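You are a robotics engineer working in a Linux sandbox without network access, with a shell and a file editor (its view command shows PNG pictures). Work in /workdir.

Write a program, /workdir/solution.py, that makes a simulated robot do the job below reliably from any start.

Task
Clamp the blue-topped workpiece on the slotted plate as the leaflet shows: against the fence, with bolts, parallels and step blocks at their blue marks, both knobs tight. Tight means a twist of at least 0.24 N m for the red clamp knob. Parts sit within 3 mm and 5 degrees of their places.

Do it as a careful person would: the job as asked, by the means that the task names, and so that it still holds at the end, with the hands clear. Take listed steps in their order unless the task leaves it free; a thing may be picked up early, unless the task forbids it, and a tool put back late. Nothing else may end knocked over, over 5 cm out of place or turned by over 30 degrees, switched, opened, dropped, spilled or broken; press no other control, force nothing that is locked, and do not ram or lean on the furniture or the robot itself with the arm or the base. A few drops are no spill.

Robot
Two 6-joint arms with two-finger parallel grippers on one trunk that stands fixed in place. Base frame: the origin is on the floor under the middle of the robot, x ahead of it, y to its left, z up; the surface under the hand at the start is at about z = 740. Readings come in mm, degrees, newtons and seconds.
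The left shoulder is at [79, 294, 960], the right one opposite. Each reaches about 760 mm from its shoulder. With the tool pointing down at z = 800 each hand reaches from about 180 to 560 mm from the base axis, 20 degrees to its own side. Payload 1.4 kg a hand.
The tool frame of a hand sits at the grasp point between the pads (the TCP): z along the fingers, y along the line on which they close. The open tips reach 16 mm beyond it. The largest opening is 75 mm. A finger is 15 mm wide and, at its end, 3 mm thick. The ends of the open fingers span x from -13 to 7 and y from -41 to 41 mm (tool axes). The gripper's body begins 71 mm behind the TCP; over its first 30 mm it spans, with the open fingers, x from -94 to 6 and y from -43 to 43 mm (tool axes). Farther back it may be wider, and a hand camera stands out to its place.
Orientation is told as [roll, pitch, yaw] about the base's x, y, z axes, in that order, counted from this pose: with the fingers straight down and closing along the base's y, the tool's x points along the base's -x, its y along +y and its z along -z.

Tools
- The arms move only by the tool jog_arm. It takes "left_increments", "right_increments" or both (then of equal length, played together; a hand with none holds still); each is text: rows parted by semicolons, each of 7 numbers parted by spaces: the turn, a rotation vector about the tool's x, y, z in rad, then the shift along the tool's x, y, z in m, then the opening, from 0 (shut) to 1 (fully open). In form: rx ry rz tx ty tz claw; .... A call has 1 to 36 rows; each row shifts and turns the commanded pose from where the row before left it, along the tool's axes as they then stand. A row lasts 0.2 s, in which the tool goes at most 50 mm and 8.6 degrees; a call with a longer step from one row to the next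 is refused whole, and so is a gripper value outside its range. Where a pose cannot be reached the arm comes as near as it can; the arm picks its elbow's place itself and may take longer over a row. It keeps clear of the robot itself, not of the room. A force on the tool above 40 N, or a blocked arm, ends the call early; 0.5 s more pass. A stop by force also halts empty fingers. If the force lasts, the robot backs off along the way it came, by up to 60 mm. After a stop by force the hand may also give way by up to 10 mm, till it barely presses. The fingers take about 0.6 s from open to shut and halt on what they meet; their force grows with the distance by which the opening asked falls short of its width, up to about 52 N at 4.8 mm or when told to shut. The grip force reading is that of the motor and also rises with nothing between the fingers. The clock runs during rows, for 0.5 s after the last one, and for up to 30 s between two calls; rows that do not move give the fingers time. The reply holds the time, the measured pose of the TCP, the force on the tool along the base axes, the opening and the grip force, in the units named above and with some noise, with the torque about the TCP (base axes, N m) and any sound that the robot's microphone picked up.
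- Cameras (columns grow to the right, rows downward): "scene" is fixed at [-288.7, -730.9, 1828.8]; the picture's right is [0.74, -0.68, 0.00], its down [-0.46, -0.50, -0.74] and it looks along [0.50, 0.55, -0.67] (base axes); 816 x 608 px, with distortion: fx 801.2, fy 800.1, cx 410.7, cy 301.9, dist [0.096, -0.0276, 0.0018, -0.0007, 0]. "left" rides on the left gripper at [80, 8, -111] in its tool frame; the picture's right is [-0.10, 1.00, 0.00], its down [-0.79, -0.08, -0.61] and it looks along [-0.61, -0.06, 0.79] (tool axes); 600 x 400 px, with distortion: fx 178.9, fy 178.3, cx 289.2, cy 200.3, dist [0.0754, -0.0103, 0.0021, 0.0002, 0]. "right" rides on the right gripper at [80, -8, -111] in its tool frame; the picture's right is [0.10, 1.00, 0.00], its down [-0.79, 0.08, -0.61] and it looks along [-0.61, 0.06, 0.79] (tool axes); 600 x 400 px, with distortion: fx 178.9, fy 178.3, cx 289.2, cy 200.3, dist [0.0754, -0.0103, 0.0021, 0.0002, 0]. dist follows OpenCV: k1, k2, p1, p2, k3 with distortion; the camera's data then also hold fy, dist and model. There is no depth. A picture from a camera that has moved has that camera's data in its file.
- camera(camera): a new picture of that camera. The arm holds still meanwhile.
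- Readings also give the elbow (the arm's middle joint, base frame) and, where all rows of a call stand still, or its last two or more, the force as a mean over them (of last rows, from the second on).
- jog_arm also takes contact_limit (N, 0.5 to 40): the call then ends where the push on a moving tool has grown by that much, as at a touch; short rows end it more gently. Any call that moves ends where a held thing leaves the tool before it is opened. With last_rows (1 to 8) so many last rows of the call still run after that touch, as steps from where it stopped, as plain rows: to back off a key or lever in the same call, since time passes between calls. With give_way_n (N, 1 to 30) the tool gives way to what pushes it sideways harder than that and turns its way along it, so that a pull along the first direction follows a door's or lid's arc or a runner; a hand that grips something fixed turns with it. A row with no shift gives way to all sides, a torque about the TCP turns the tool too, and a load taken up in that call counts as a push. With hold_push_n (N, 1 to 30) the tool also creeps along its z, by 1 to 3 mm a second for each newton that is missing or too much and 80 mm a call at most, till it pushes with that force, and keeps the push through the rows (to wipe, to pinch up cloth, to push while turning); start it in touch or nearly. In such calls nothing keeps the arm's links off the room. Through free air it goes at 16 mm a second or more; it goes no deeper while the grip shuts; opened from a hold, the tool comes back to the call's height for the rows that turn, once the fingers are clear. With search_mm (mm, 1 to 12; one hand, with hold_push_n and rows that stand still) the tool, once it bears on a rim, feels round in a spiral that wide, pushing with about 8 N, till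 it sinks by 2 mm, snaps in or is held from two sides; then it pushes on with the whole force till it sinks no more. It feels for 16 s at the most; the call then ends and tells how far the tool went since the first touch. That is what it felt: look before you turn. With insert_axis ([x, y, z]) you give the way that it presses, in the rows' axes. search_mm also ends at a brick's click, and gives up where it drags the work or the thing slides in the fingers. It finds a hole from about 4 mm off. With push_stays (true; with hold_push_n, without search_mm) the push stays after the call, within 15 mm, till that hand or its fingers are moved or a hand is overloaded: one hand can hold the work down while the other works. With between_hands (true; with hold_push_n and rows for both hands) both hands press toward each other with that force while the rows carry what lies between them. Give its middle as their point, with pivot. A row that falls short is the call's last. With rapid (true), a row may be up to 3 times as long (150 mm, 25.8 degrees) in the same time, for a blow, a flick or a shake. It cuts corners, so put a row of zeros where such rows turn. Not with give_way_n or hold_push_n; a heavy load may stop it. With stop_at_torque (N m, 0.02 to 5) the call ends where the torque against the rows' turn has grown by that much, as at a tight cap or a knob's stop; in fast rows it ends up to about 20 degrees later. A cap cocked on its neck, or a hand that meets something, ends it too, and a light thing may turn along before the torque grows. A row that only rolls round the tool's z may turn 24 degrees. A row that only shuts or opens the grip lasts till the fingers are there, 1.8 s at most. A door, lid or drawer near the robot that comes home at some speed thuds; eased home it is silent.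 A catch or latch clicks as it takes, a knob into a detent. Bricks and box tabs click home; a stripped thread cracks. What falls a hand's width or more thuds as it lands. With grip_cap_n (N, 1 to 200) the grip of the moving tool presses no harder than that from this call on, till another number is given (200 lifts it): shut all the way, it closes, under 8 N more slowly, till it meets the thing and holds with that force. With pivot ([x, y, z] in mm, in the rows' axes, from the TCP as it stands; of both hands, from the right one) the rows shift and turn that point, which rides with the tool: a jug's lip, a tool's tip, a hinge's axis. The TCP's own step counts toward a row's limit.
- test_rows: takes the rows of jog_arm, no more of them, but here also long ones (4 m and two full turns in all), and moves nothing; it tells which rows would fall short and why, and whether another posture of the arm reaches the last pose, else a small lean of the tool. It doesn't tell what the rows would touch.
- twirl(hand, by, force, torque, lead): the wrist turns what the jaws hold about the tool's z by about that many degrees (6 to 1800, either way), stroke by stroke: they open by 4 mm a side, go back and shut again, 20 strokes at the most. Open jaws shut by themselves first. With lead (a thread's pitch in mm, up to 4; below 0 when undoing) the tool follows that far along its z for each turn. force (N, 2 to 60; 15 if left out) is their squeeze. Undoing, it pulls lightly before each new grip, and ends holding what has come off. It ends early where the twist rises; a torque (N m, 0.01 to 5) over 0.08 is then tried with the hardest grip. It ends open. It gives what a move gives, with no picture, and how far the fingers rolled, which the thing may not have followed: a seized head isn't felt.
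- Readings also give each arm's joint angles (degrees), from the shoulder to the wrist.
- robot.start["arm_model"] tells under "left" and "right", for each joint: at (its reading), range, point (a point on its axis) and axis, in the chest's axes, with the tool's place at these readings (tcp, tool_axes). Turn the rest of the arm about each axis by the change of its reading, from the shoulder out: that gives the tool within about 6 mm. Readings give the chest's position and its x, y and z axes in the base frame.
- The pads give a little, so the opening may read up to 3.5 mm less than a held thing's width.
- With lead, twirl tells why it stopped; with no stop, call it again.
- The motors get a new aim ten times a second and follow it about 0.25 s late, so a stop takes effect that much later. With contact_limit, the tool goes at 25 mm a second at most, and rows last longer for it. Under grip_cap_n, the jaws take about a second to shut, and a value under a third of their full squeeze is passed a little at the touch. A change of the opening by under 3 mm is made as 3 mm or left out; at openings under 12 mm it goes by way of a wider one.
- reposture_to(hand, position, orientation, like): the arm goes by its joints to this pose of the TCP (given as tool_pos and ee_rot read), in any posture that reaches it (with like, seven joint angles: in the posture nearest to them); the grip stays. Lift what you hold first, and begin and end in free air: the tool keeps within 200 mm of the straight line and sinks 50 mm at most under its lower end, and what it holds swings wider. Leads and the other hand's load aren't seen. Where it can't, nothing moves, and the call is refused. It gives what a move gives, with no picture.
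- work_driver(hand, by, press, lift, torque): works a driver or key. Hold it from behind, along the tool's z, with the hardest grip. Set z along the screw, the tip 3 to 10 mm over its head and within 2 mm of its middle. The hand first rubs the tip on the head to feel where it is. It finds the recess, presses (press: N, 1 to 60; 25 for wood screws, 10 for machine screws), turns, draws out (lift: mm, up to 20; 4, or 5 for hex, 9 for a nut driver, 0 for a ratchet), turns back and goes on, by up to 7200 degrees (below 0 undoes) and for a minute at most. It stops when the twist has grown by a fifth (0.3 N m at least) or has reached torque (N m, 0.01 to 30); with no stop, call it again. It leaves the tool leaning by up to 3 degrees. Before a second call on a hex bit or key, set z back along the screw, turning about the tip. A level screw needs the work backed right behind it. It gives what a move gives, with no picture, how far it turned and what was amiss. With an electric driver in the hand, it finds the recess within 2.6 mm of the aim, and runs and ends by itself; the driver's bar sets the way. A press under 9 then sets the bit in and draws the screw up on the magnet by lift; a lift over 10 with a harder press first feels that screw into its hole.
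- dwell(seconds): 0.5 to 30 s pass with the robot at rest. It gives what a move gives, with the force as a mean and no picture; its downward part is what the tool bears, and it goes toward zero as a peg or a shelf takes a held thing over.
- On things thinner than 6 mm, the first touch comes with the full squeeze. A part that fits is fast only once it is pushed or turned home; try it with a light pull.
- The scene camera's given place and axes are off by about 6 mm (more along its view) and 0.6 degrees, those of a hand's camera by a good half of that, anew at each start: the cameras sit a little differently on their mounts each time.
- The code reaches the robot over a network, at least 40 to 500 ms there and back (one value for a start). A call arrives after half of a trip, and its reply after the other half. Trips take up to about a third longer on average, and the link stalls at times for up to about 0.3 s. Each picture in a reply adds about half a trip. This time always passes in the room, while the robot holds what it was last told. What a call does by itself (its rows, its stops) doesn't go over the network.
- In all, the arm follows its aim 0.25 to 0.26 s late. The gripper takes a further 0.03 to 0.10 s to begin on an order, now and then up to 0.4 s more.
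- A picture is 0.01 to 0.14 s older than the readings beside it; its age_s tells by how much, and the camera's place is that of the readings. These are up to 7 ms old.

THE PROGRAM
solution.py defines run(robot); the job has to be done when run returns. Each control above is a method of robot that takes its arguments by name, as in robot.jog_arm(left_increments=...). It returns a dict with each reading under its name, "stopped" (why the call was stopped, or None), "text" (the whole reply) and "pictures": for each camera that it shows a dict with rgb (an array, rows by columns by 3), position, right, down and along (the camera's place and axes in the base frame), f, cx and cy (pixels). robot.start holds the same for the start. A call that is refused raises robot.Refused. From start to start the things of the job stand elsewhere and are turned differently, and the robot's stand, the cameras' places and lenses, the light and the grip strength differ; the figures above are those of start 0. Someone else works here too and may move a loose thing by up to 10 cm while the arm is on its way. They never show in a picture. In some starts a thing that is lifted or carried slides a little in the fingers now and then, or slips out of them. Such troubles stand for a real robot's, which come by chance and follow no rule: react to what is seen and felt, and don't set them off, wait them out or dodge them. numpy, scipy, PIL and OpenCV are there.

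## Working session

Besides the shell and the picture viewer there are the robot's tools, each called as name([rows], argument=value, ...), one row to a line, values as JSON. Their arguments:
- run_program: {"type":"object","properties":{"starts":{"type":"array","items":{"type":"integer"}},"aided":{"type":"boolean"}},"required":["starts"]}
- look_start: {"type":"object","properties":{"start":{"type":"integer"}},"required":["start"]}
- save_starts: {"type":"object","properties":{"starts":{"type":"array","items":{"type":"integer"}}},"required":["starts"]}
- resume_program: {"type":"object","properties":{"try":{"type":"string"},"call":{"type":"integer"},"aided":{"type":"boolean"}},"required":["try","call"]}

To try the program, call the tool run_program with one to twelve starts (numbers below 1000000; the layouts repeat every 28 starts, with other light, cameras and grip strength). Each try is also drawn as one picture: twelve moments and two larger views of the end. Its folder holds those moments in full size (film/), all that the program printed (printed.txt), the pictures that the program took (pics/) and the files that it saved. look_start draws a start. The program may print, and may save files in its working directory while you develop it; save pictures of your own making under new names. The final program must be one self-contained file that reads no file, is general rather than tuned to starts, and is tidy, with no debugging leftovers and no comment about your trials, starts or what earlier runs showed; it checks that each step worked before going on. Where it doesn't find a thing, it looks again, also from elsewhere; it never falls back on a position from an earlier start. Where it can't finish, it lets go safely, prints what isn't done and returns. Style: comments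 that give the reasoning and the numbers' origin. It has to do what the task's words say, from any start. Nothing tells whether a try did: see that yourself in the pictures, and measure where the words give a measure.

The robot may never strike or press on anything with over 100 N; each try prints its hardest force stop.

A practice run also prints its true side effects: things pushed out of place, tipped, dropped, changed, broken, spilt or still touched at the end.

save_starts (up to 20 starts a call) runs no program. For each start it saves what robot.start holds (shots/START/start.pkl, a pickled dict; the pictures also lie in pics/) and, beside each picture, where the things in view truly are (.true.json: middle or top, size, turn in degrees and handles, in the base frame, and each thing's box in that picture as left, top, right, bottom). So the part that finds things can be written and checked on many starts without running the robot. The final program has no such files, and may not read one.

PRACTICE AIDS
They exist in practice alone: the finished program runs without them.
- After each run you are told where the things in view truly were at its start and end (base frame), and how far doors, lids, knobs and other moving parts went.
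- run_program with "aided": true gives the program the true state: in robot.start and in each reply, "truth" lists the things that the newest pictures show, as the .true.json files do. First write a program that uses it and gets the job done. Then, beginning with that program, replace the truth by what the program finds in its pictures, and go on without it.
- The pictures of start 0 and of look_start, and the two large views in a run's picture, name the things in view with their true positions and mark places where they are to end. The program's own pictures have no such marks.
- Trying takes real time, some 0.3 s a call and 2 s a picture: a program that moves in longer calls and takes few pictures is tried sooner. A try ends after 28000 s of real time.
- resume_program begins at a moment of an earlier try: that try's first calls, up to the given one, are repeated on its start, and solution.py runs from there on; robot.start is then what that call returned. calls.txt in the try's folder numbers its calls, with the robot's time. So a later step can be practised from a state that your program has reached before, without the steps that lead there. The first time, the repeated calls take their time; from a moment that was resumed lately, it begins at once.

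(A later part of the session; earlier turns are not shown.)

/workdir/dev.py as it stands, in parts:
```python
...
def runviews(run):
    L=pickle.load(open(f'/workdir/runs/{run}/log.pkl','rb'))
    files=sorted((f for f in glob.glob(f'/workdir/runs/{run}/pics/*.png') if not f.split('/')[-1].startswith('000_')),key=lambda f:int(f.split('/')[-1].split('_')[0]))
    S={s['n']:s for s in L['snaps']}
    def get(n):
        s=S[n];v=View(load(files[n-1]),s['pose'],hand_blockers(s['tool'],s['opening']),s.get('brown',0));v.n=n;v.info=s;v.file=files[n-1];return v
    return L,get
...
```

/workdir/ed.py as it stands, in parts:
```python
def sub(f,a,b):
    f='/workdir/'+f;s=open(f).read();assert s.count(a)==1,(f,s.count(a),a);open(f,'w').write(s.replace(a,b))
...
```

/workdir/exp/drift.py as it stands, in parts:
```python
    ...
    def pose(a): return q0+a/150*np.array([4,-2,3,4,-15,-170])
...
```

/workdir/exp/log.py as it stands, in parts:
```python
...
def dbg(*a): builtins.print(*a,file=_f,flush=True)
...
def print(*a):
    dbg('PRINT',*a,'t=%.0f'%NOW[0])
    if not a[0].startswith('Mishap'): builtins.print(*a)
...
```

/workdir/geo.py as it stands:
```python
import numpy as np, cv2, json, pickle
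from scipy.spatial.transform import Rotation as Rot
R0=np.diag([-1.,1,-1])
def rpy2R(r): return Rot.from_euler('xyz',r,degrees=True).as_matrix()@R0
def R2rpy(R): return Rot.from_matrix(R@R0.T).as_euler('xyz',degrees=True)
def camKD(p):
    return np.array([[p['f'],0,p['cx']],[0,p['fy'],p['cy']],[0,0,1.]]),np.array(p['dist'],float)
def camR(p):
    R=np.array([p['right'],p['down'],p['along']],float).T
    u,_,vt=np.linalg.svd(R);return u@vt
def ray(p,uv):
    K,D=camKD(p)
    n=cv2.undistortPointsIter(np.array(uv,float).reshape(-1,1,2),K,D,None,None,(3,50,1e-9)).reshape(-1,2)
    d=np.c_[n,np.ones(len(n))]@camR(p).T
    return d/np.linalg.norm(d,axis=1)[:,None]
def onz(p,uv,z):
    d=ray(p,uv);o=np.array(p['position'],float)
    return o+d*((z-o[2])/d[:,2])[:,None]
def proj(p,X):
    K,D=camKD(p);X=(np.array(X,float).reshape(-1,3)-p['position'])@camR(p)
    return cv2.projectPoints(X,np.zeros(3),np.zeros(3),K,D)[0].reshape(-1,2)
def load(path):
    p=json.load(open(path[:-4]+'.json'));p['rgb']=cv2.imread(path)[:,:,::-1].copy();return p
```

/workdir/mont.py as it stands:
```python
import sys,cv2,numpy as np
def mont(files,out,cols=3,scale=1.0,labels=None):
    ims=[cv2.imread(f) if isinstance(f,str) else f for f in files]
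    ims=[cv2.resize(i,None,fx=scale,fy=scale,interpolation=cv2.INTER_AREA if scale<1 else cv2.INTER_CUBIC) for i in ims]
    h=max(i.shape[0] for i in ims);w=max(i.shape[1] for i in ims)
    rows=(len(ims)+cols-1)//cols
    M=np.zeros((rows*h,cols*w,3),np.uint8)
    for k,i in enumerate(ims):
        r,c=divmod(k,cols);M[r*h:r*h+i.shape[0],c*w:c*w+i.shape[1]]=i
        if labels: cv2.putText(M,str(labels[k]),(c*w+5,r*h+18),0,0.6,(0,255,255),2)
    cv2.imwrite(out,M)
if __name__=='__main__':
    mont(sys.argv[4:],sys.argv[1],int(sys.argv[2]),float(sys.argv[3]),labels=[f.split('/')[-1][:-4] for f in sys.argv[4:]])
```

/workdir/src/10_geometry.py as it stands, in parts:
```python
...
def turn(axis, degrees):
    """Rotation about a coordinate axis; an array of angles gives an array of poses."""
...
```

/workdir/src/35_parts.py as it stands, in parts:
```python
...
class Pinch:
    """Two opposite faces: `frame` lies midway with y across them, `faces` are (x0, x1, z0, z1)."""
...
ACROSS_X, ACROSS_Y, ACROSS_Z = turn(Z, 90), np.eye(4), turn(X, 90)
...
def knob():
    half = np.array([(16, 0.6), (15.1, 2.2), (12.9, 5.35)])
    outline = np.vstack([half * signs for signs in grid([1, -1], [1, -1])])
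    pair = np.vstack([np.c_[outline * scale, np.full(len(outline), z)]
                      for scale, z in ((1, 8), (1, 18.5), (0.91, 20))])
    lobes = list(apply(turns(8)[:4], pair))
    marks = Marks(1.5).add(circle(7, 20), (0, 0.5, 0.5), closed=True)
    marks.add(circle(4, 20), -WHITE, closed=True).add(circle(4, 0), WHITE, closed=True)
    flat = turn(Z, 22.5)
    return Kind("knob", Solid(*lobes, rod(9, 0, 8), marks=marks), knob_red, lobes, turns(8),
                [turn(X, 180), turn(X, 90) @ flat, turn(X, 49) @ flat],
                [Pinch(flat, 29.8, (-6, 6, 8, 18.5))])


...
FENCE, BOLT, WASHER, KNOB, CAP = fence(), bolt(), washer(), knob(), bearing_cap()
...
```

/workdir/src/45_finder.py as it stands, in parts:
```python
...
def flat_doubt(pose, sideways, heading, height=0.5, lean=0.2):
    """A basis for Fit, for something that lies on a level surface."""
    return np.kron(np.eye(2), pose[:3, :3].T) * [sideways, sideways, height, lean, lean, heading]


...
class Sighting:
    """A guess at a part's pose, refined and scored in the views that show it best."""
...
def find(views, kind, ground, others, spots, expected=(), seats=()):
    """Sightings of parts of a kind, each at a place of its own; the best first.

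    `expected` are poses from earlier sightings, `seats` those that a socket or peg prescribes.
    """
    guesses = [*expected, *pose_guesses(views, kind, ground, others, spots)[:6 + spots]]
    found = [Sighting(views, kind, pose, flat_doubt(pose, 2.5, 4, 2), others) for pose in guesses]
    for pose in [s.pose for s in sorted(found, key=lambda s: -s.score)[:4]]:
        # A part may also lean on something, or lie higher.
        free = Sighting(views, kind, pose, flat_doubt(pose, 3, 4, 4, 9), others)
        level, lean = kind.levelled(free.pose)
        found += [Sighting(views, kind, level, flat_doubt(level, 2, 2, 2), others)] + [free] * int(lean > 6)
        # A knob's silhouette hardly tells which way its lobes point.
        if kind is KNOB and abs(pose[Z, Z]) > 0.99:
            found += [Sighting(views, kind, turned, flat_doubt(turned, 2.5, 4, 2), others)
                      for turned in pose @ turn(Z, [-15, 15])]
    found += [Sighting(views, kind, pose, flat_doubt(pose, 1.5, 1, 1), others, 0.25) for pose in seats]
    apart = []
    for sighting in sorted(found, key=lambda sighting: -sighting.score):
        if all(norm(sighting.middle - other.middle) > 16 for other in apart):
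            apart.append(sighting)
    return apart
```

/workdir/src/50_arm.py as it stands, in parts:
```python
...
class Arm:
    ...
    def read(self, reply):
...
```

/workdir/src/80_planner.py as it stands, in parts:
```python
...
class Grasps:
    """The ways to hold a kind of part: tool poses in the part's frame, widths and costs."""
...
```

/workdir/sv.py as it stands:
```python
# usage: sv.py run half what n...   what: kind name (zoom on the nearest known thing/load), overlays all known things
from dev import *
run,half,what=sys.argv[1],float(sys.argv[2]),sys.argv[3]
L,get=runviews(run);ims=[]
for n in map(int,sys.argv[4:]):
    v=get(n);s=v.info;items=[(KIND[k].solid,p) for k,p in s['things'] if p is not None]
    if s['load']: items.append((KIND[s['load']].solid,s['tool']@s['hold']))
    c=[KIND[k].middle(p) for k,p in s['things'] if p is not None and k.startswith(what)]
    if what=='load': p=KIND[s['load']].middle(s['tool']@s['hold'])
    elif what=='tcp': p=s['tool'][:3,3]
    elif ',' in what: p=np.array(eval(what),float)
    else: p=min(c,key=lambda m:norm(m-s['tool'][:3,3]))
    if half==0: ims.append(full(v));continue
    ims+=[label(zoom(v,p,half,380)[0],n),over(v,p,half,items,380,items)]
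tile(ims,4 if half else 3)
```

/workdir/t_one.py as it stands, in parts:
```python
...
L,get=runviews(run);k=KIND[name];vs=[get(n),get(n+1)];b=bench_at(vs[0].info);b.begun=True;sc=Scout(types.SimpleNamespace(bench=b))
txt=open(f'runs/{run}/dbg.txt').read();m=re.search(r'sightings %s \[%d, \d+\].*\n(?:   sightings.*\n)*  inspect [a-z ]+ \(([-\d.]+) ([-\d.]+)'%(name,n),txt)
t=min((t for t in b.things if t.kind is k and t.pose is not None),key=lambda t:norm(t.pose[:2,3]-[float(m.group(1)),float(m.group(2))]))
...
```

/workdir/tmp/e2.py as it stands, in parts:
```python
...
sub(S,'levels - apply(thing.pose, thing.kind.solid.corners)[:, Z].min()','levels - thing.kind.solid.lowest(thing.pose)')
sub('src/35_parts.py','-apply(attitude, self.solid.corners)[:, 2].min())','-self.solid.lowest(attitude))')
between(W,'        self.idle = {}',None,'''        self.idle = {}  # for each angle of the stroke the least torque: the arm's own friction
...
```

View /workdir/tmp/t.png

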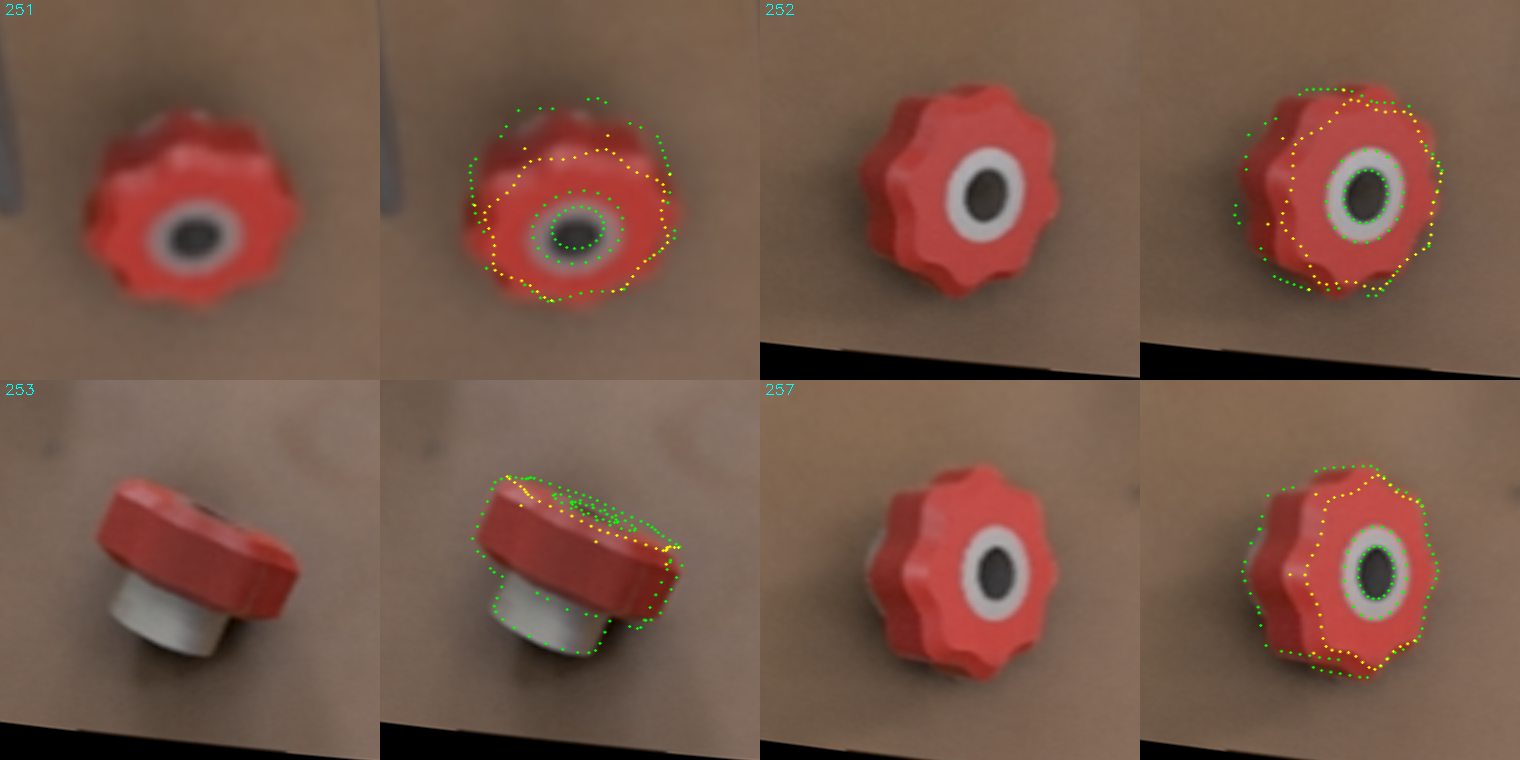

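```bash
cd /workdir && cat > tmp/k.py <<'EOF'
from dev import *
import glob,re,collections
for r in sorted(glob.glob('runs/02[5-9]_*')+glob.glob('runs/032*')):
    try: L=pickle.load(open(r+'/log.pkl','rb'))
    except Exception: continue
    seen=[]
    for s in L.get('snaps',[]):
        if not s.get('truth') or s['load']=='knob': continue
        T=[t for t in s['truth'] if 'knob' in t['name'] and 35<t.get('tilt',0)<70]
        for n,p in s['things']:
            if n=='knob' and p is not None and 0.4<p[2,2]<0.8 and T:
                k=(T[0]['tilt'],round(np.degrees(np.arctan2(p[2,1],p[2,0]))%45),round(np.degrees(np.arccos(p[2,2]))))
                if k not in seen: seen.append(k)
    txt=open(r+'/dbg.txt').read()
    i=txt.find('STEP knob')
    w=[float(x) for x in re.findall(r'grip 0.0 -> ([\d.]+)',txt[i:])] if i>0 else []
    print(r[5:],seen,np.round(w[:5],1),sorted(collections.Counter(np.round(np.array(w)*2)/2).items()) and {float(k):v for k,v in sorted(collections.Counter(np.round(np.array(w)*2)/2).items())})
EOF
python - < tmp/k.py
```

```text
025_start12 [] [] []
025_start16 [] [] []
025_start3 [] [] []
025_start7 [] [] []
026_start12 [] [29.6 29.7 29.7 29.7 29.8] {29.0: 5, 29.5: 31, 30.0: 18}
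026_start16 [] [29.7 29.7 29.7 29.4 29.4] {29.0: 8, 29.5: 45, 30.0: 1}
026_start18 [(49, 22, 54), (49, 23, 54)] [29.5 29.5 29.5 29.5 29.5] {29.0: 17, 29.5: 25, 30.0: 12}
026_start23 [(49, 23, 54), (49, 22, 54)] [29.4 29.1 29.4 29.8 29.8] {29.0: 5, 29.5: 21, 30.0: 30}
026_start25 [] [] []
026_start3 [] [] []
026_start7 [] [29.4 29.6 29.6 29.6 29.8] {29.0: 8, 29.5: 18, 30.0: 23}
026_start9 [] [29.6 29.4 29.4 29.9 29.4] {29.0: 1, 29.5: 25, 30.0: 14}
027_start19 [] [29.4 29.7 29.7 29.7 29.4] {29.0: 21, 29.5: 24, 30.0: 9}
027_start20 [] [] []
027_start24 [(49, 23, 54), (49, 22, 54)] [29.5 29.  29.5 29.5 29.5] {0.0: 5, 27.0: 1, 28.0: 1, 29.0: 6, 29.5: 4, 30.0: 8}
027_start25 [] [] []
027_start3 [] [] []
027_start6 [] [] []
032_start25 [] [29.5 29.5 29.5 29.5 29.5] {29.0: 23, 29.5: 39, 30.0: 18}
032_start3 [(53, 22, 49), (53, 23, 49), (53, 45, 55), (53, 43, 55)] [29.7 29.4 29.4 29.  29. ] {29.0: 2, 29.5: 31}
```

```bash
cd /workdir && grep -nE "inspect knob|track knob|pick knob|grip 0.0|see_load|sightings knob" runs/027_start24/dbg.txt | awk -F: '$1>0' | tail -60 | cut -c1-170 | head -48
```

```text
1071:   track knob (-127.2 129.8 -22.6 yaw -156.9 tilt 54.0) moved [ 0.2  2.2 -1.4 -1.3 -0.5 -0. ] err [ 0.  -0.3  0.3] yaw -0 T49
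1074:   sightings knob [274, 275] 0.78+0.48 [-123.  136.  -17.]
1075:  inspect knob (-127.6 130.0 -22.6 yaw -162.5 tilt 54.0) err [ 0.3 -0.5  0.3] yaw -0 T49 cpu 105
1076: pick knob left cost 2.9 w 30 tilt 39 q [ 12.  42. 123.  31.  57.  60.] hold [   1.    0.   22. -172.  -34.   23.] to (-0.2 -42.8 64.2 yaw 90.0 tilt 0.0)
1080:   track knob (-127.9 129.8 -22.6 yaw -161.6 tilt 54.0) moved [ 0.3 -0.1 -0.3  0.6  0.3  0. ] err [-0.1 -0.7  0.3] yaw -0 T49
1083:   track knob (-127.7 130.6 -22.6 yaw -161.0 tilt 53.9) moved [-0.2 -0.5  0.6  0.5  0.2  0. ] err [0.  0.1 0.3] yaw -0 T49
1086:     grip 0.0 -> 29.5
1090:   see_load SLID (-125.6 130.0 32.4 yaw -160.3 tilt 53.3) err [0.1 0.5 1.4] yaw -0 T49
1094:   see_load  (5.6 -41.7 86.1 yaw 90.5 tilt 0.1) err [-0.4  1.2  1.1] yaw -0 T4
1098:   see_load  (2.7 -41.7 65.9 yaw 89.9 tilt 0.1) err [-0.3  1.3  0.9] yaw -0 T4
1103:   see_load  (0.3 -44.7 69.7 yaw 89.7 tilt 1.0) err [0.3 1.5 0.7] yaw -0 T5
1108:   see_load  (0.7 -43.9 69.4 yaw 90.2 tilt 0.8) err [-0.4  1.3  0.4] yaw 0 T5
1115:   see_load  (1.1 -43.6 68.7 yaw 89.9 tilt 0.5) err [0.1 1.5 0.7] yaw -0 T5
1120:   see_load  (0.3 -43.7 68.3 yaw 89.8 tilt 0.4) err [0.3 1.4 1.3] yaw -0 T5
1127:   track knob (0.8 -44.5 56.5 yaw 90.5 tilt 0.0) moved [-1.2 -0.8  0.3  0.  -0.   0. ] err [ 0.8 -0.5  0.5] yaw 0
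1128: pick knob left cost 2.8 w 30 tilt 7 q [45. 53. 56. 63. 97. 70.] hold [   0.   -0.   20. -175.  -35.   11.] to (0.0 -43.0 51.5 yaw -179.5 tilt 0.0)
1132:   track knob (0.9 -44.1 56.5 yaw 90.6 tilt 0.0) moved [ 0.4 -0.1  0.   0.   0.   0. ] err [ 0.9 -0.1  0.5] yaw 0
1135:   track knob (0.7 -43.9 56.5 yaw 90.3 tilt 0.0) moved [ 0.2  0.2 -0.   0.   0.  -0. ] err [0.7 0.1 0.5] yaw 0
1139:     grip 0.0 -> 29.5
1151:     grip 0.0 -> 29.5
1164:     grip 0.0 -> 29.8
1179:     grip 0.0 -> 30.0
1196:     grip 0.0 -> 29.8
1215:     grip 0.0 -> 30.0
1239:     grip 0.0 -> 28.8
1263:     grip 0.0 -> 29.0
1288:     grip 0.0 -> 29.0
1313:     grip 0.0 -> 27.2
1338:     grip 0.0 -> 0.0
1343: pick knob left cost 2.8 w 30 tilt 7 q [45. 53. 56. 63. 98. 70.] hold [   0.   -0.   20. -175.  -35.   11.] to (0.0 -43.0 51.5 yaw -179.8 tilt 0.0)
1349:   track knob (-0.3 -50.0 50.3 yaw -0.1 tilt 0.0) moved [-0.4 -7.   0.   0.   0.  -0. ] err [-0.3  0.   0.3] yaw 0
1353:   track knob (-0.2 -49.7 50.3 yaw -0.2 tilt 0.0) moved [ 0.1  0.3  0.1 -0.   0.  -0. ] err [-0.2  0.3  0.3] yaw 0
1365: pick knob left cost 2.8 w 30 tilt 7 q [45. 53. 56. 63. 97. 69.] hold [   0.   -0.   20. -175.  -35.   11.] to (0.0 -43.0 51.5 yaw 179.8 tilt 0.0)
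1371:   track knob (-0.1 -49.8 50.4 yaw -0.1 tilt 0.1) moved [ 0.1 -0.1  0.  -0.   0.   0. ] err [-0.1  0.2  0.4] yaw 0
1375:   track knob (-0.5 -49.8 50.4 yaw 0.3 tilt 0.1) moved [-0.4 -0.1  0.  -0.   0.   0. ] err [-0.5  0.2  0.4] yaw 0
1386:     grip 0.0 -> 29.8
1393:     grip 0.0 -> 30.0
1400:     grip 0.0 -> 30.0
1408:     grip 0.0 -> 30.0
1417:     grip 0.0 -> 0.0
1422: pick knob left cost 2.4 w 30 tilt 7 q [46. 53. 56. 63. 98. 68.] hold [   0.   -0.   20. -175.  -35.   11.] to (0.0 -43.0 51.5 yaw 178.9 tilt 0.0)
1430: pick knob left cost 2.3 w 30 tilt 7 q [45. 53. 56. 63. 98. 68.] hold [   0.   -0.   20. -175.  -35.   11.] to (0.0 -43.0 51.5 yaw 178.9 tilt 0.0)
1436:   track knob (0.2 -44.1 52.9 yaw 178.9 tilt 0.0) moved [-0.2  1.1  0.   0.  -0.  -0. ] err [ 0.2  6.9 -0.1] yaw 0
1440:   track knob (0.2 -51.1 53.0 yaw 178.4 tilt 0.0) moved [-0.1  7.1  0.  -0.  -0.  -0. ] err [ 0.2 -0.1 -0. ] yaw 0
1452: pick knob left cost 2.3 w 30 tilt 7 q [45. 53. 56. 63. 97. 68.] hold [   0.   -0.   20. -175.  -35.   11.] to (0.0 -43.0 51.5 yaw 178.4 tilt 0.0)
1460: pick knob left cost 2.3 w 30 tilt 7 q [45. 53. 56. 63. 97. 68.] hold [   0.   -0.   20. -175.  -35.   11.] to (0.0 -43.0 51.5 yaw 178.4 tilt 0.0)
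1466:   track knob (-0.1 -51.0 53.0 yaw 177.3 tilt 0.0) moved [ 0.2 -0.1  0.1  0.  -0.  -0. ] err [-0.1 -0.   0. ] yaw 0
1470:   track knob (4.9 -52.8 53.2 yaw 176.1 tilt 0.0) moved [-5.   1.5  0.1 -0.  -0.  -0. ] err [ 4.9 -1.8  0.2] yaw 0
```

```bash
cd /workdir && python sv.py 027_start24 30 knob 273 274 275 277 && cp tmp/t.png tmp/t1.png; grep -nE "inspect knob|sightings knob" runs/026_start18/dbg.txt runs/026_start23/dbg.txt | cut -c1-170
```

```text
runs/026_start18/dbg.txt:40:   sightings knob [30, 31, 32] 0.68+0.45 [-138. -141.  -19.] | 0.66+0.40 [-131. -336.  -17.] | 0.43+0.34 [ 128. -481.  -19.]
runs/026_start18/dbg.txt:42:   sightings knob [30, 31, 32] 0.66+0.40 [-131. -336.  -17.] | 0.43+0.34 [ 128. -481.  -19.] | 0.00+0.00 [ 61. 117. -17.] | 0.00+0.00 [-42. 11
runs/026_start18/dbg.txt:1130:   sightings knob [277, 278] 0.75+0.50 [-137. -141.  -19.]
runs/026_start18/dbg.txt:1131:  inspect knob (-136.9 -140.7 -29.9 yaw 40.1 tilt 0.1) err [0.1 0.3 0.1] yaw 0 cpu 101
runs/026_start18/dbg.txt:1355:   sightings knob [319, 320] 0.72+0.48 [-131. -334.  -16.]
runs/026_start18/dbg.txt:1356:  inspect knob (-122.9 -334.0 -22.5 yaw -72.9 tilt 53.9) err [0.1 0.5 0.4] yaw -0 T49 cpu 107
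runs/026_start23/dbg.txt:34:   sightings knob [24, 25, 26] 0.61+0.63 [-150. -373.  -20.] | 0.61+0.68 [-162. -188.  -20.] | 0.66+0.69 [ 128. -481.  -17.]
runs/026_start23/dbg.txt:1137:   sightings knob [283, 284] 0.60+0.61 [-162. -188.  -19.]
runs/026_start23/dbg.txt:1138:  inspect knob (-161.6 -187.3 -9.9 yaw -2.6 tilt 180.0) err [0.4 0.6 0.1] yaw -0 T180 cpu 108
runs/026_start23/dbg.txt:1175:   sightings knob [292, 293] 0.71+0.44 [-120.  204.  -15.]
runs/026_start23/dbg.txt:1176:  inspect knob (-115.5 212.3 -14.9 yaw -28.7 tilt 90.1) err [0.8 0.5 0. ] yaw -0 T90 cpu 111
runs/026_start23/dbg.txt:1208:   sightings knob [300, 301] 0.81+0.56 [-116.  201.  -16.]
runs/026_start23/dbg.txt:1209:  inspect knob (-115.2 208.8 -22.5 yaw 10.3 tilt 54.0) err [ 0.3 -0.3  0.3] yaw -0 T49 cpu 113
runs/026_start23/dbg.txt:1554:   sightings knob [365, 366] 0.59+0.58 [-150. -373.  -20.]
runs/026_start23/dbg.txt:1555:  inspect knob (-149.9 -372.6 -29.9 yaw 33.9 tilt 0.1) err [ 0.2 -0.6  0.1] yaw 0 cpu 122
```

View /workdir/tmp/t1.png

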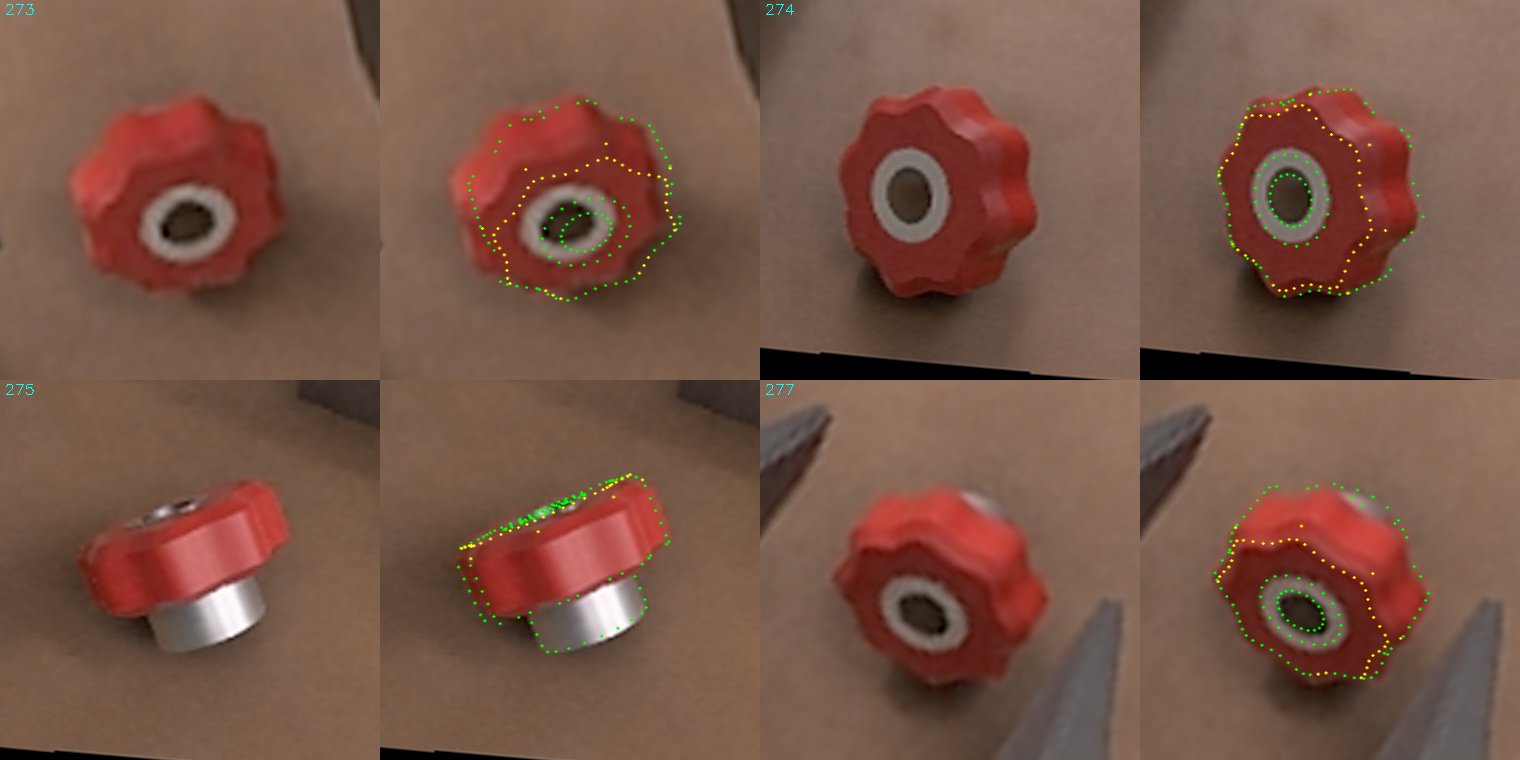

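```bash
cd /workdir && awk '/STEP knob -1/{f=1} f' runs/032_start3/dbg.txt | grep -B22 -A14 "does not sit" | cut -c1-170 | head -60; python sv.py 032_start3 30 tcp 236 238 240 245 246 247 267 268
```

```text
PRINT Mishap: neither arm has a way to take a knob as it is needed. t=1495
    snap 262 r t=1508 plate n=363 s=0.68 [ 0.5 -0.5 -0.1 -0.   0.  -0. ]
    snap 263 r t=1514 plate n=389 s=0.75 [-0.6  0.6  0.   0.1  0.1  0.1]
  review bolt (0.2 -42.6 -13.8 yaw 90.0 tilt 0.2) err [ 0.  -0.6  0.2] yaw 1
    snap 264 l t=1526 plate n=482 s=0.84 [ 0.2 -0.3  0.5 -0.1 -0.1 -0.1]
    snap 265 l t=1532 plate n=388 s=0.75 [ 0.1  1.  -0.9  0.1  0.1  0.2]
   sightings knob [264, 265] 0.82+0.53 [-104.  210.  -16.]
  inspect knob (-100.2 217.0 -21.6 yaw 0.8 tilt 55.0) err [ 0.6 -0.1  1.2] yaw 0 T53 cpu 111
 pick knob right cost 2.9 w 30 tilt 41 q [ 63.  47.  97. -10.  86.  26.] hold [ -6.  -0.  23. 172.  34.  23.] to (-0.1 -42.5 64.2 yaw 90.0 tilt 0.0)
     grip 43.0 -> 42.7
    snap 266 r t=1547 plate n=176 s=0.61 [-0.9 -0.3 -1.1  0.   0.2 -0.2]
     sight c=0.36 s=0.32 n=96
   track knob (-100.7 216.9 -21.6 yaw 0.2 tilt 55.0) moved [-0.5  0.2  0.3 -0.3 -0.3 -0. ] err [ 0.  -0.2  1.2] yaw 0 T53
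    snap 267 r t=1550 plate n=170 s=0.47 UNLOCKED
     sight c=0.43 s=0.29 n=106
   track knob (-100.2 217.1 -21.5 yaw -0.5 tilt 55.0) moved [ 0.3  0.  -0.4 -0.4 -0.4 -0. ] err [0.4 0.1 1.2] yaw 0 T53
     settle 0 [-0.87  0.25  0.89  0.17  0.11 -0.64] ()
     settle 7 [-0.11  0.32 -1.01  0.02 -0.29  0.03] ()
     grip 0.0 -> 29.4
    snap 268 r t=1566 plate n=179 s=0.63 [-1.1  1.  -0.7  0.1  0.2  0.1]
     load s=0.18 n=108 [ 0.4 -0.1  0.1  0.1 -0.1 -0.2] d2=2
     load s=0.20 n=110 [ 0.4 -0.   0.5  0.2 -0.3 -0. ] d2=7
PRINT Mishap: a knob does not sit in the fingers as it should. t=1566
     grip 0.0 -> 29.0
    snap 269 r t=1575 plate n=570 s=0.71 [ 0.4 -1.5  0.4 -0.4 -0.   0.1]
  !! MISHAP the right arm was stopped (out of reach) [ 63.99  33.89 113.8   36.1  101.88 -59.7 ]
PRINT Mishap: the right arm was stopped (out of reach). t=1581
     grip 0.0 -> 29.0
    snap 270 r t=1589 plate n=583 s=0.72 [ 1.1 -1.   1.  -0.1 -0.1 -0.1]
     grip 46.0 -> 45.8
    snap 271 r t=1608 plate n=396 s=0.75 [-0.2  0.2  0.   0.1  0.1 -0. ]
    snap 272 r t=1613 plate n=331 s=0.74 [ 0.  -0.2 -0.4 -0.   0.1 -0. ]
  review bolt (0.9 -42.6 -13.8 yaw 89.9 tilt 0.2) err [ 0.7 -0.6  0.2] yaw 1
    snap 273 r t=1619 plate n=360 s=0.66 [-1.4  0.6 -0.5 -0.   0.1  0.2]
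    snap 274 r t=1624 plate n=181 s=0.68 [ 0.   0.2 -0.4  0.1  0.  -0. ]
   sightings knob [273, 274] 0.76+0.44 [-119.  -59.  -20.]
  inspect knob (-119.0 -59.1 -29.9 yaw 26.4 tilt 0.1) err [0.  1.  0.1] yaw 0 cpu 115
```

View /workdir/tmp/t.png

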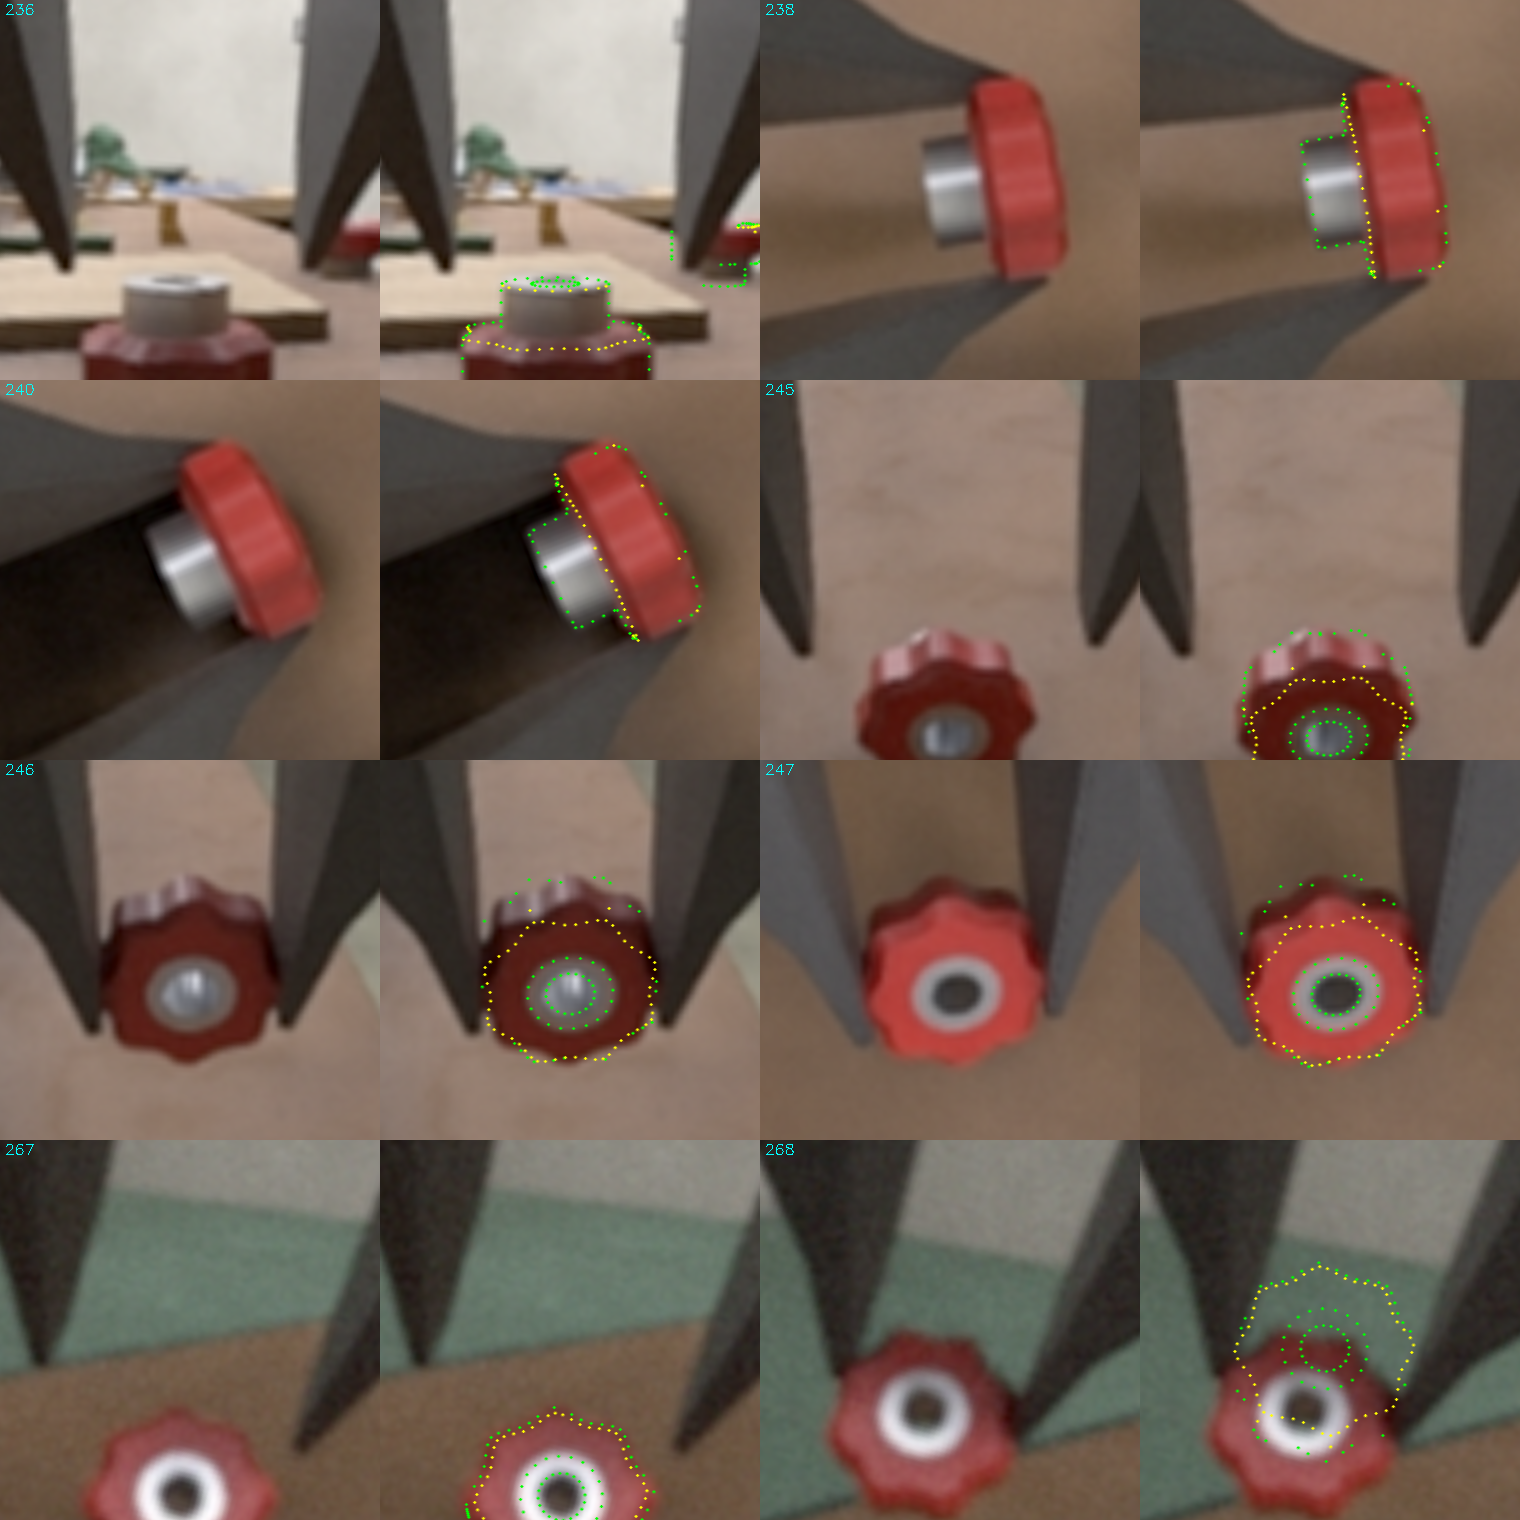

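```bash
cd /workdir && cat ql.py; python ql.py 032_start3 1566 1595 | cut -c1-220; cat src/10_geometry.py | sed -n 60,124p
```

```text
# ql.py run t0 t1 : fingertip position (approx, by the nearest snap's calibration), joint lag, force, torque
from dev import *
L=pickle.load(open(f'/workdir/runs/{sys.argv[1]}/log.pkl','rb'));Q=L['q']
T=[float(l.split()[1]) for l in open(f'/workdir/runs/{sys.argv[1]}/calls.txt')]
for r in Q[(Q[:,0]>=float(sys.argv[2]))&(Q[:,0]<=float(sys.argv[3]))]:
    side=int(r[1]);s=min((s for s in L['snaps'] if (s['name']=='left')==(side>0)),key=lambda s:abs(s['q']-r[8:14]).max()+abs(T[min(s['call'],len(T))-1]-r[0])/50)
    m=Calibration(side);m.state[:6]=untwist(s['base']@m.ROUGH_PLATE);m.state[6:12]=backward(inv(s['base'])@s['tool'],side)-s['q']-m.error(s['q'],0,m.state*np.r_[np.ones(6),np.zeros(6),np.ones(21)])
    t=m.tool(r[8:14]);c=m.tool(r[2:8])
    print('%.0f'%r[0],'tip',(t@[0,0,16,1])[:3].round(1),'lag',(r[2:8]-r[8:14]).round(1),'F',r[14:17].round(0),'T',r[17:20],'w %.1f f %.0f'%tuple(r[20:22]))
1567 tip [-110.2  209.7   62. ] lag [ 0.2 -1.1 -0.9  0.7 -0.3  0. ] F [-0. -0. -3.] T [ 0.05 -0.06  0.02] w 29.0 f 52
1569 tip [-111.2  208.4   89. ] lag [ 0.1 -1.1 -0.8  0.2 -0.3  0.1] F [-1. -0. -2.] T [ 0.06 -0.05 -0.04] w 29.0 f 52
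1574 tip [-123.6  -49.    62.8] lag [ 0.3 -0.9  0.4  0.5  0.5 -0.5] F [ 3.  4. -1.] T [ 0.07  0.02 -0.05] w 29.0 f 52
1582 tip [-123.6  -53.    -7.7] lag [ 0.1  0.   0.  -0.1 -0.  -0. ] F [ 1. -0.  0.] T [-0.02 -0.02 -0.01] w 29.0 f 52
1586 tip [-124.   -53.6   77.3] lag [ 0.  -0.8 -0.6  0.3  0.  -0.2] F [-0.  0. -3.] T [ 0.04 -0.01 -0.04] w 29.0 f 52
1588 tip [-123.4  -51.    65.1] lag [ 0.1  1.   0.2 -0.  -0.   0.3] F [-1. -2.  2.] T [-0.09 -0.04  0.02] w 29.0 f 52
1595 tip [-124.7  -52.7  -14.4] lag [ 0.   2.   0.4 -1.6  0.4 -0. ] F [-1. -0.  7.] T [-0.02  0.13  0.  ] w 29.0 f 52

def apply(pose, points):
    return points @ np.swapaxes(pose[..., :3, :3], -1, -2) + pose[..., None, :3, 3]


def unit(vectors):
    return vectors / (norm(vectors, axis=-1, keepdims=True) + 1e-12)


def grid(*axes):
    """All combinations of the given values, one to a row."""
    return np.stack(np.meshgrid(*axes, indexing="ij"), -1).reshape(-1, len(axes)).astype(float)


# ---------------------------------------------------------------- arm kinematics
# Link lengths and joint ranges are those of robot.start["arm_model"]. `side` is +1 for the
# left arm and -1 for its mirror image, the right one. The third of the seven joints in the
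# readings is a dummy and is left out.

SHOULDER = np.array([60.0, 300.0, 960.0])
UPPER_ARM, FOREARM, ELBOW_OFFSET, SHOULDER_OFFSET = 264.0, 245.0, 60.0, 20.0
WRIST, HAND, TCP_OFFSET = 73.9, 166.4, 44.0
JOINT_MIN = np.array([-148.0, -88.0, 15.0, -88.0, 2.0, -118.0])
JOINT_MAX = np.array([173.0, 118.0, 175.0, 88.0, 178.0, 118.0])
FINGERS_DOWN = turn(Y, 180)


def forward(q, side):
    """The tool's pose in the base frame for the joint angles q[..., 6]."""
    return (shift(*SHOULDER * [1, side, 1]) @ turn(Z, -side * q[..., 0]) @ shift(SHOULDER_OFFSET)
            @ turn(Y, q[..., 1]) @ shift(z=UPPER_ARM)
            @ turn(Y, q[..., 2]) @ shift(-ELBOW_OFFSET, 0, FOREARM)
            @ turn(Y, q[..., 3]) @ shift(z=WRIST)
            @ turn(X, -side * (q[..., 4] - 90)) @ turn(Z, -side * q[..., 5])
            @ shift(TCP_OFFSET, 0, HAND))


def backward(pose, side):
    """Joint angles (elbow up) for tool poses; NaN where the arm is too short."""
    wrist = (pose @ [-TCP_OFFSET, 0, -HAND, 1])[..., :3] - SHOULDER * [1, side, 1]
    azimuth = np.degrees(np.arctan2(wrist[..., 1], wrist[..., 0]))
    m = turn(Z, -azimuth) @ pose
    pitch = np.arctan2(m[..., 0, 2], m[..., 2, 2]) % (2 * np.pi)
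    out = np.hypot(wrist[..., 0], wrist[..., 1]) - SHOULDER_OFFSET - WRIST * np.sin(pitch)
    up = wrist[..., 2] - WRIST * np.cos(pitch)
    lower = np.hypot(FOREARM, ELBOW_OFFSET)
    cos = (out ** 2 + up ** 2 - UPPER_ARM ** 2 - lower ** 2) / (2 * UPPER_ARM * lower)
    bend = np.arccos(np.where(abs(cos) <= 1, cos, np.nan))
    lift = np.arctan2(out, up) - np.arctan2(lower * np.sin(bend), UPPER_ARM + lower * cos)
    elbow = bend + np.arctan2(ELBOW_OFFSET, FOREARM)
    rest = np.degrees([lift, elbow, pitch - lift - elbow,
                       np.pi / 2 + side * np.arcsin(m[..., 1, 2].clip(-1, 1)),
                       -side * np.arctan2(m[..., 1, 0], m[..., 1, 1])])
    return np.stack([-side * azimuth, *rest], -1)


def joint_room(q):
    """Degrees to the nearest joint limit; negative where the pose is out of reach."""
    return np.nan_to_num(np.minimum(q - JOINT_MIN, JOINT_MAX - q).min(-1), nan=-99.0)


def jacobian(function, x, step=1e-3):
    """Derivative of a pose by the numbers x, as twists in the pose's own axes."""
    home = inv(function(x))
    return untwist(np.array([home @ function(x + e) for e in np.eye(len(x)) * step])).T / step
```

```bash
cd /workdir && cat > tmp/e.py <<'EOF'
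from ed import *
f='src/35_parts.py'
sub(f,"""                [Pinch(flat, 29.8, (-6, 6, 8, 18.5))])""","""                [Pinch(flat, 29.8, (-6, 6, 8, 18.5)), Pinch(ACROSS_Y, 31.5, (-5, 5, 8, 18.5))])""")
f='src/45_finder.py'
sub(f,"""        if kind is KNOB and abs(pose[Z, Z]) > 0.99:
            found += [Sighting(views, kind, turned, flat_doubt(turned, 2.5, 4, 2), others)
                      for turned in pose @ turn(Z, [-15, 15])]""","""        if kind is KNOB:
            found += [Sighting(views, kind, turned, flat_doubt(turned, 2.5, 4, 2), others)
                      for turned in pose @ turn(Z, [-15, 15] if abs(pose[Z, Z]) > 0.99 else [22.5])]""")
EOF
python - < tmp/e.py; cat t_one.py | head -40; cat > tmp/k.py <<'EOF'
from dev import *
g=Grasps(KNOB);print(len(g.costs),[(w,(g.widths==w).sum(),g.costs[g.widths==w].min()) for w in np.unique(g.widths)])
EOF
python build.py exp/truth.py exp/log.py; python - < tmp/k.py; python t_one.py 032_start3 knob 253; python t_one.py 027_start24 knob 275;python t_one.py 027_start20 parallel 76
```

```text
from t_insp import *
run,name,n=sys.argv[1],sys.argv[2],int(sys.argv[3])
L,get=runviews(run);k=KIND[name];vs=[get(n),get(n+1)];b=bench_at(vs[0].info);b.begun=True;sc=Scout(types.SimpleNamespace(bench=b))
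txt=open(f'runs/{run}/dbg.txt').read();m=re.search(r'sightings %s \[%d, \d+\].*\n(?:   sightings.*\n)*  inspect [a-z ]+ \(([-\d.]+) ([-\d.]+)'%(name,n),txt)
t=min((t for t in b.things if t.kind is k and t.pose is not None),key=lambda t:norm(t.pose[:2,3]-[float(m.group(1)),float(m.group(2))]))
S0=Sighting.__init__
def w(self,views,kind,guess,basis,*a):
    S0(self,views,kind,guess,basis,*a)
    if kind is k and norm(self.middle-t.middle)<20: print('  %.2f = %.2f+%.2f'%(self.score,self.contrast,self.fit.support),self.middle.round(1),'tilt %.0f'%np.degrees(np.arccos(self.pose[2,2].clip(-1,1))),'lean' if abs(basis).max()>6 else '')
Sighting.__init__=w
sc.views_of=lambda *a:vs;sc.inspect(t,.9)
if t.pose is not None: tile([over(v,t.middle,45,[(k.solid,t.pose)]) for v in vs]+[zoom(v,t.middle,45)[0] for v in vs],4)
1006 [(np.float64(29.8), np.int64(528), np.float64(0.5364607157150804)), (np.float64(31.5), np.int64(478), np.float64(0.6025337893230779))]
  1.15 = 0.73+0.42 [-65.2 233.3 -21.6] tilt 0 
  1.15 = 0.73+0.42 [-65.2 233.3 -21.5] tilt 0 
  0.51 = 0.46+0.13 [-63.1 225.9 -27.2] tilt 90 
  1.17 = 0.71+0.65 [-63.6 232.3 -20.5] tilt 16 lean
  1.15 = 0.73+0.42 [-65.2 233.3 -21.5] tilt 0 
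  1.17 = 0.71+0.65 [-63.6 232.2 -20.5] tilt 16 lean
  1.15 = 0.73+0.42 [-65.2 233.3 -21.5] tilt 0 
  0.62 = 0.56+0.26 [-62.1 230.8 -17.9] tilt 99 lean
  0.60 = 0.58+0.09 [-62.9 231.4 -18.6] tilt 90 Traceback (most recent call last):
  File "/workdir/t_one.py", line 5, in <module>
    t=min((t for t in b.things if t.kind is k and t.pose is not None),key=lambda t:norm(t.pose[:2,3]-[float(m.group(1)),float(m.group(2))]))
  File "/workdir/t_one.py", line 5, in <lambda>
    t=min((t for t in b.things if t.kind is k and t.pose is not None),key=lambda t:norm(t.pose[:2,3]-[float(m.group(1)),float(m.group(2))]))
                                                                                                            ^^^^^^^
AttributeError: 'NoneType' object has no attribute 'group'
Traceback (most recent call last):
  File "/workdir/t_one.py", line 5, in <module>
    t=min((t for t in b.things if t.kind is k and t.pose is not None),key=lambda t:norm(t.pose[:2,3]-[float(m.group(1)),float(m.group(2))]))
  File "/workdir/t_one.py", line 5, in <lambda>
    t=min((t for t in b.things if t.kind is k and t.pose is not None),key=lambda t:norm(t.pose[:2,3]-[float(m.group(1)),float(m.group(2))]))
                                                                                                            ^^^^^^^
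AttributeError: 'NoneType' object has no attribute 'group'
```

```bash
cd /workdir && python t_one.py 032_start3 knob 252 | sort -r | head -3; python t_one.py 027_start24 knob 274 | sort -r | head -3;python t_one.py 027_start20 parallel 76 >/dev/null; grep -A3 "sightings parallel \[76" runs/027_start20/dbg.txt | cut -c1-170
```

```text
  1.06 = 0.80+0.45 [-104.2  209.6  -16.3] tilt 55 lean
  1.04 = 0.80+0.43 [-104.2  209.5  -16.4] tilt 55 lean
  0.96 = 0.76+0.39 [-104.7  209.2  -17. ] tilt 49 
  1.19 = 0.78+0.49 [-122.6  136.6  -17.1] tilt 51 lean
  1.19 = 0.78+0.49 [-122.6  136.5  -17.1] tilt 51 lean
  1.18 = 0.78+0.48 [-122.6  136.2  -17.4] tilt 54 
   sightings parallel [76, 77] 0.71+0.65 [-64. 232. -20.] | 0.38+0.11 [-48. 209.   5.] | 0.29+0.07 [-47. 280.   3.]
  inspect parallel (-61.9 230.8 -28.5 yaw 139.7 tilt 16.1) err [ 1.4 -1.8  1.2] yaw -0 cpu 49
 pick parallel left cost 3.1 w 10 tilt 22 q [ 20.  22. 144.   1.  71.  70.] hold [  -2.   -0.   23. -119.  119.  -16.] to (-12.2 -20.0 0.0 yaw 90.0 tilt 0.0)
     grip 26.0 -> 26.1
```

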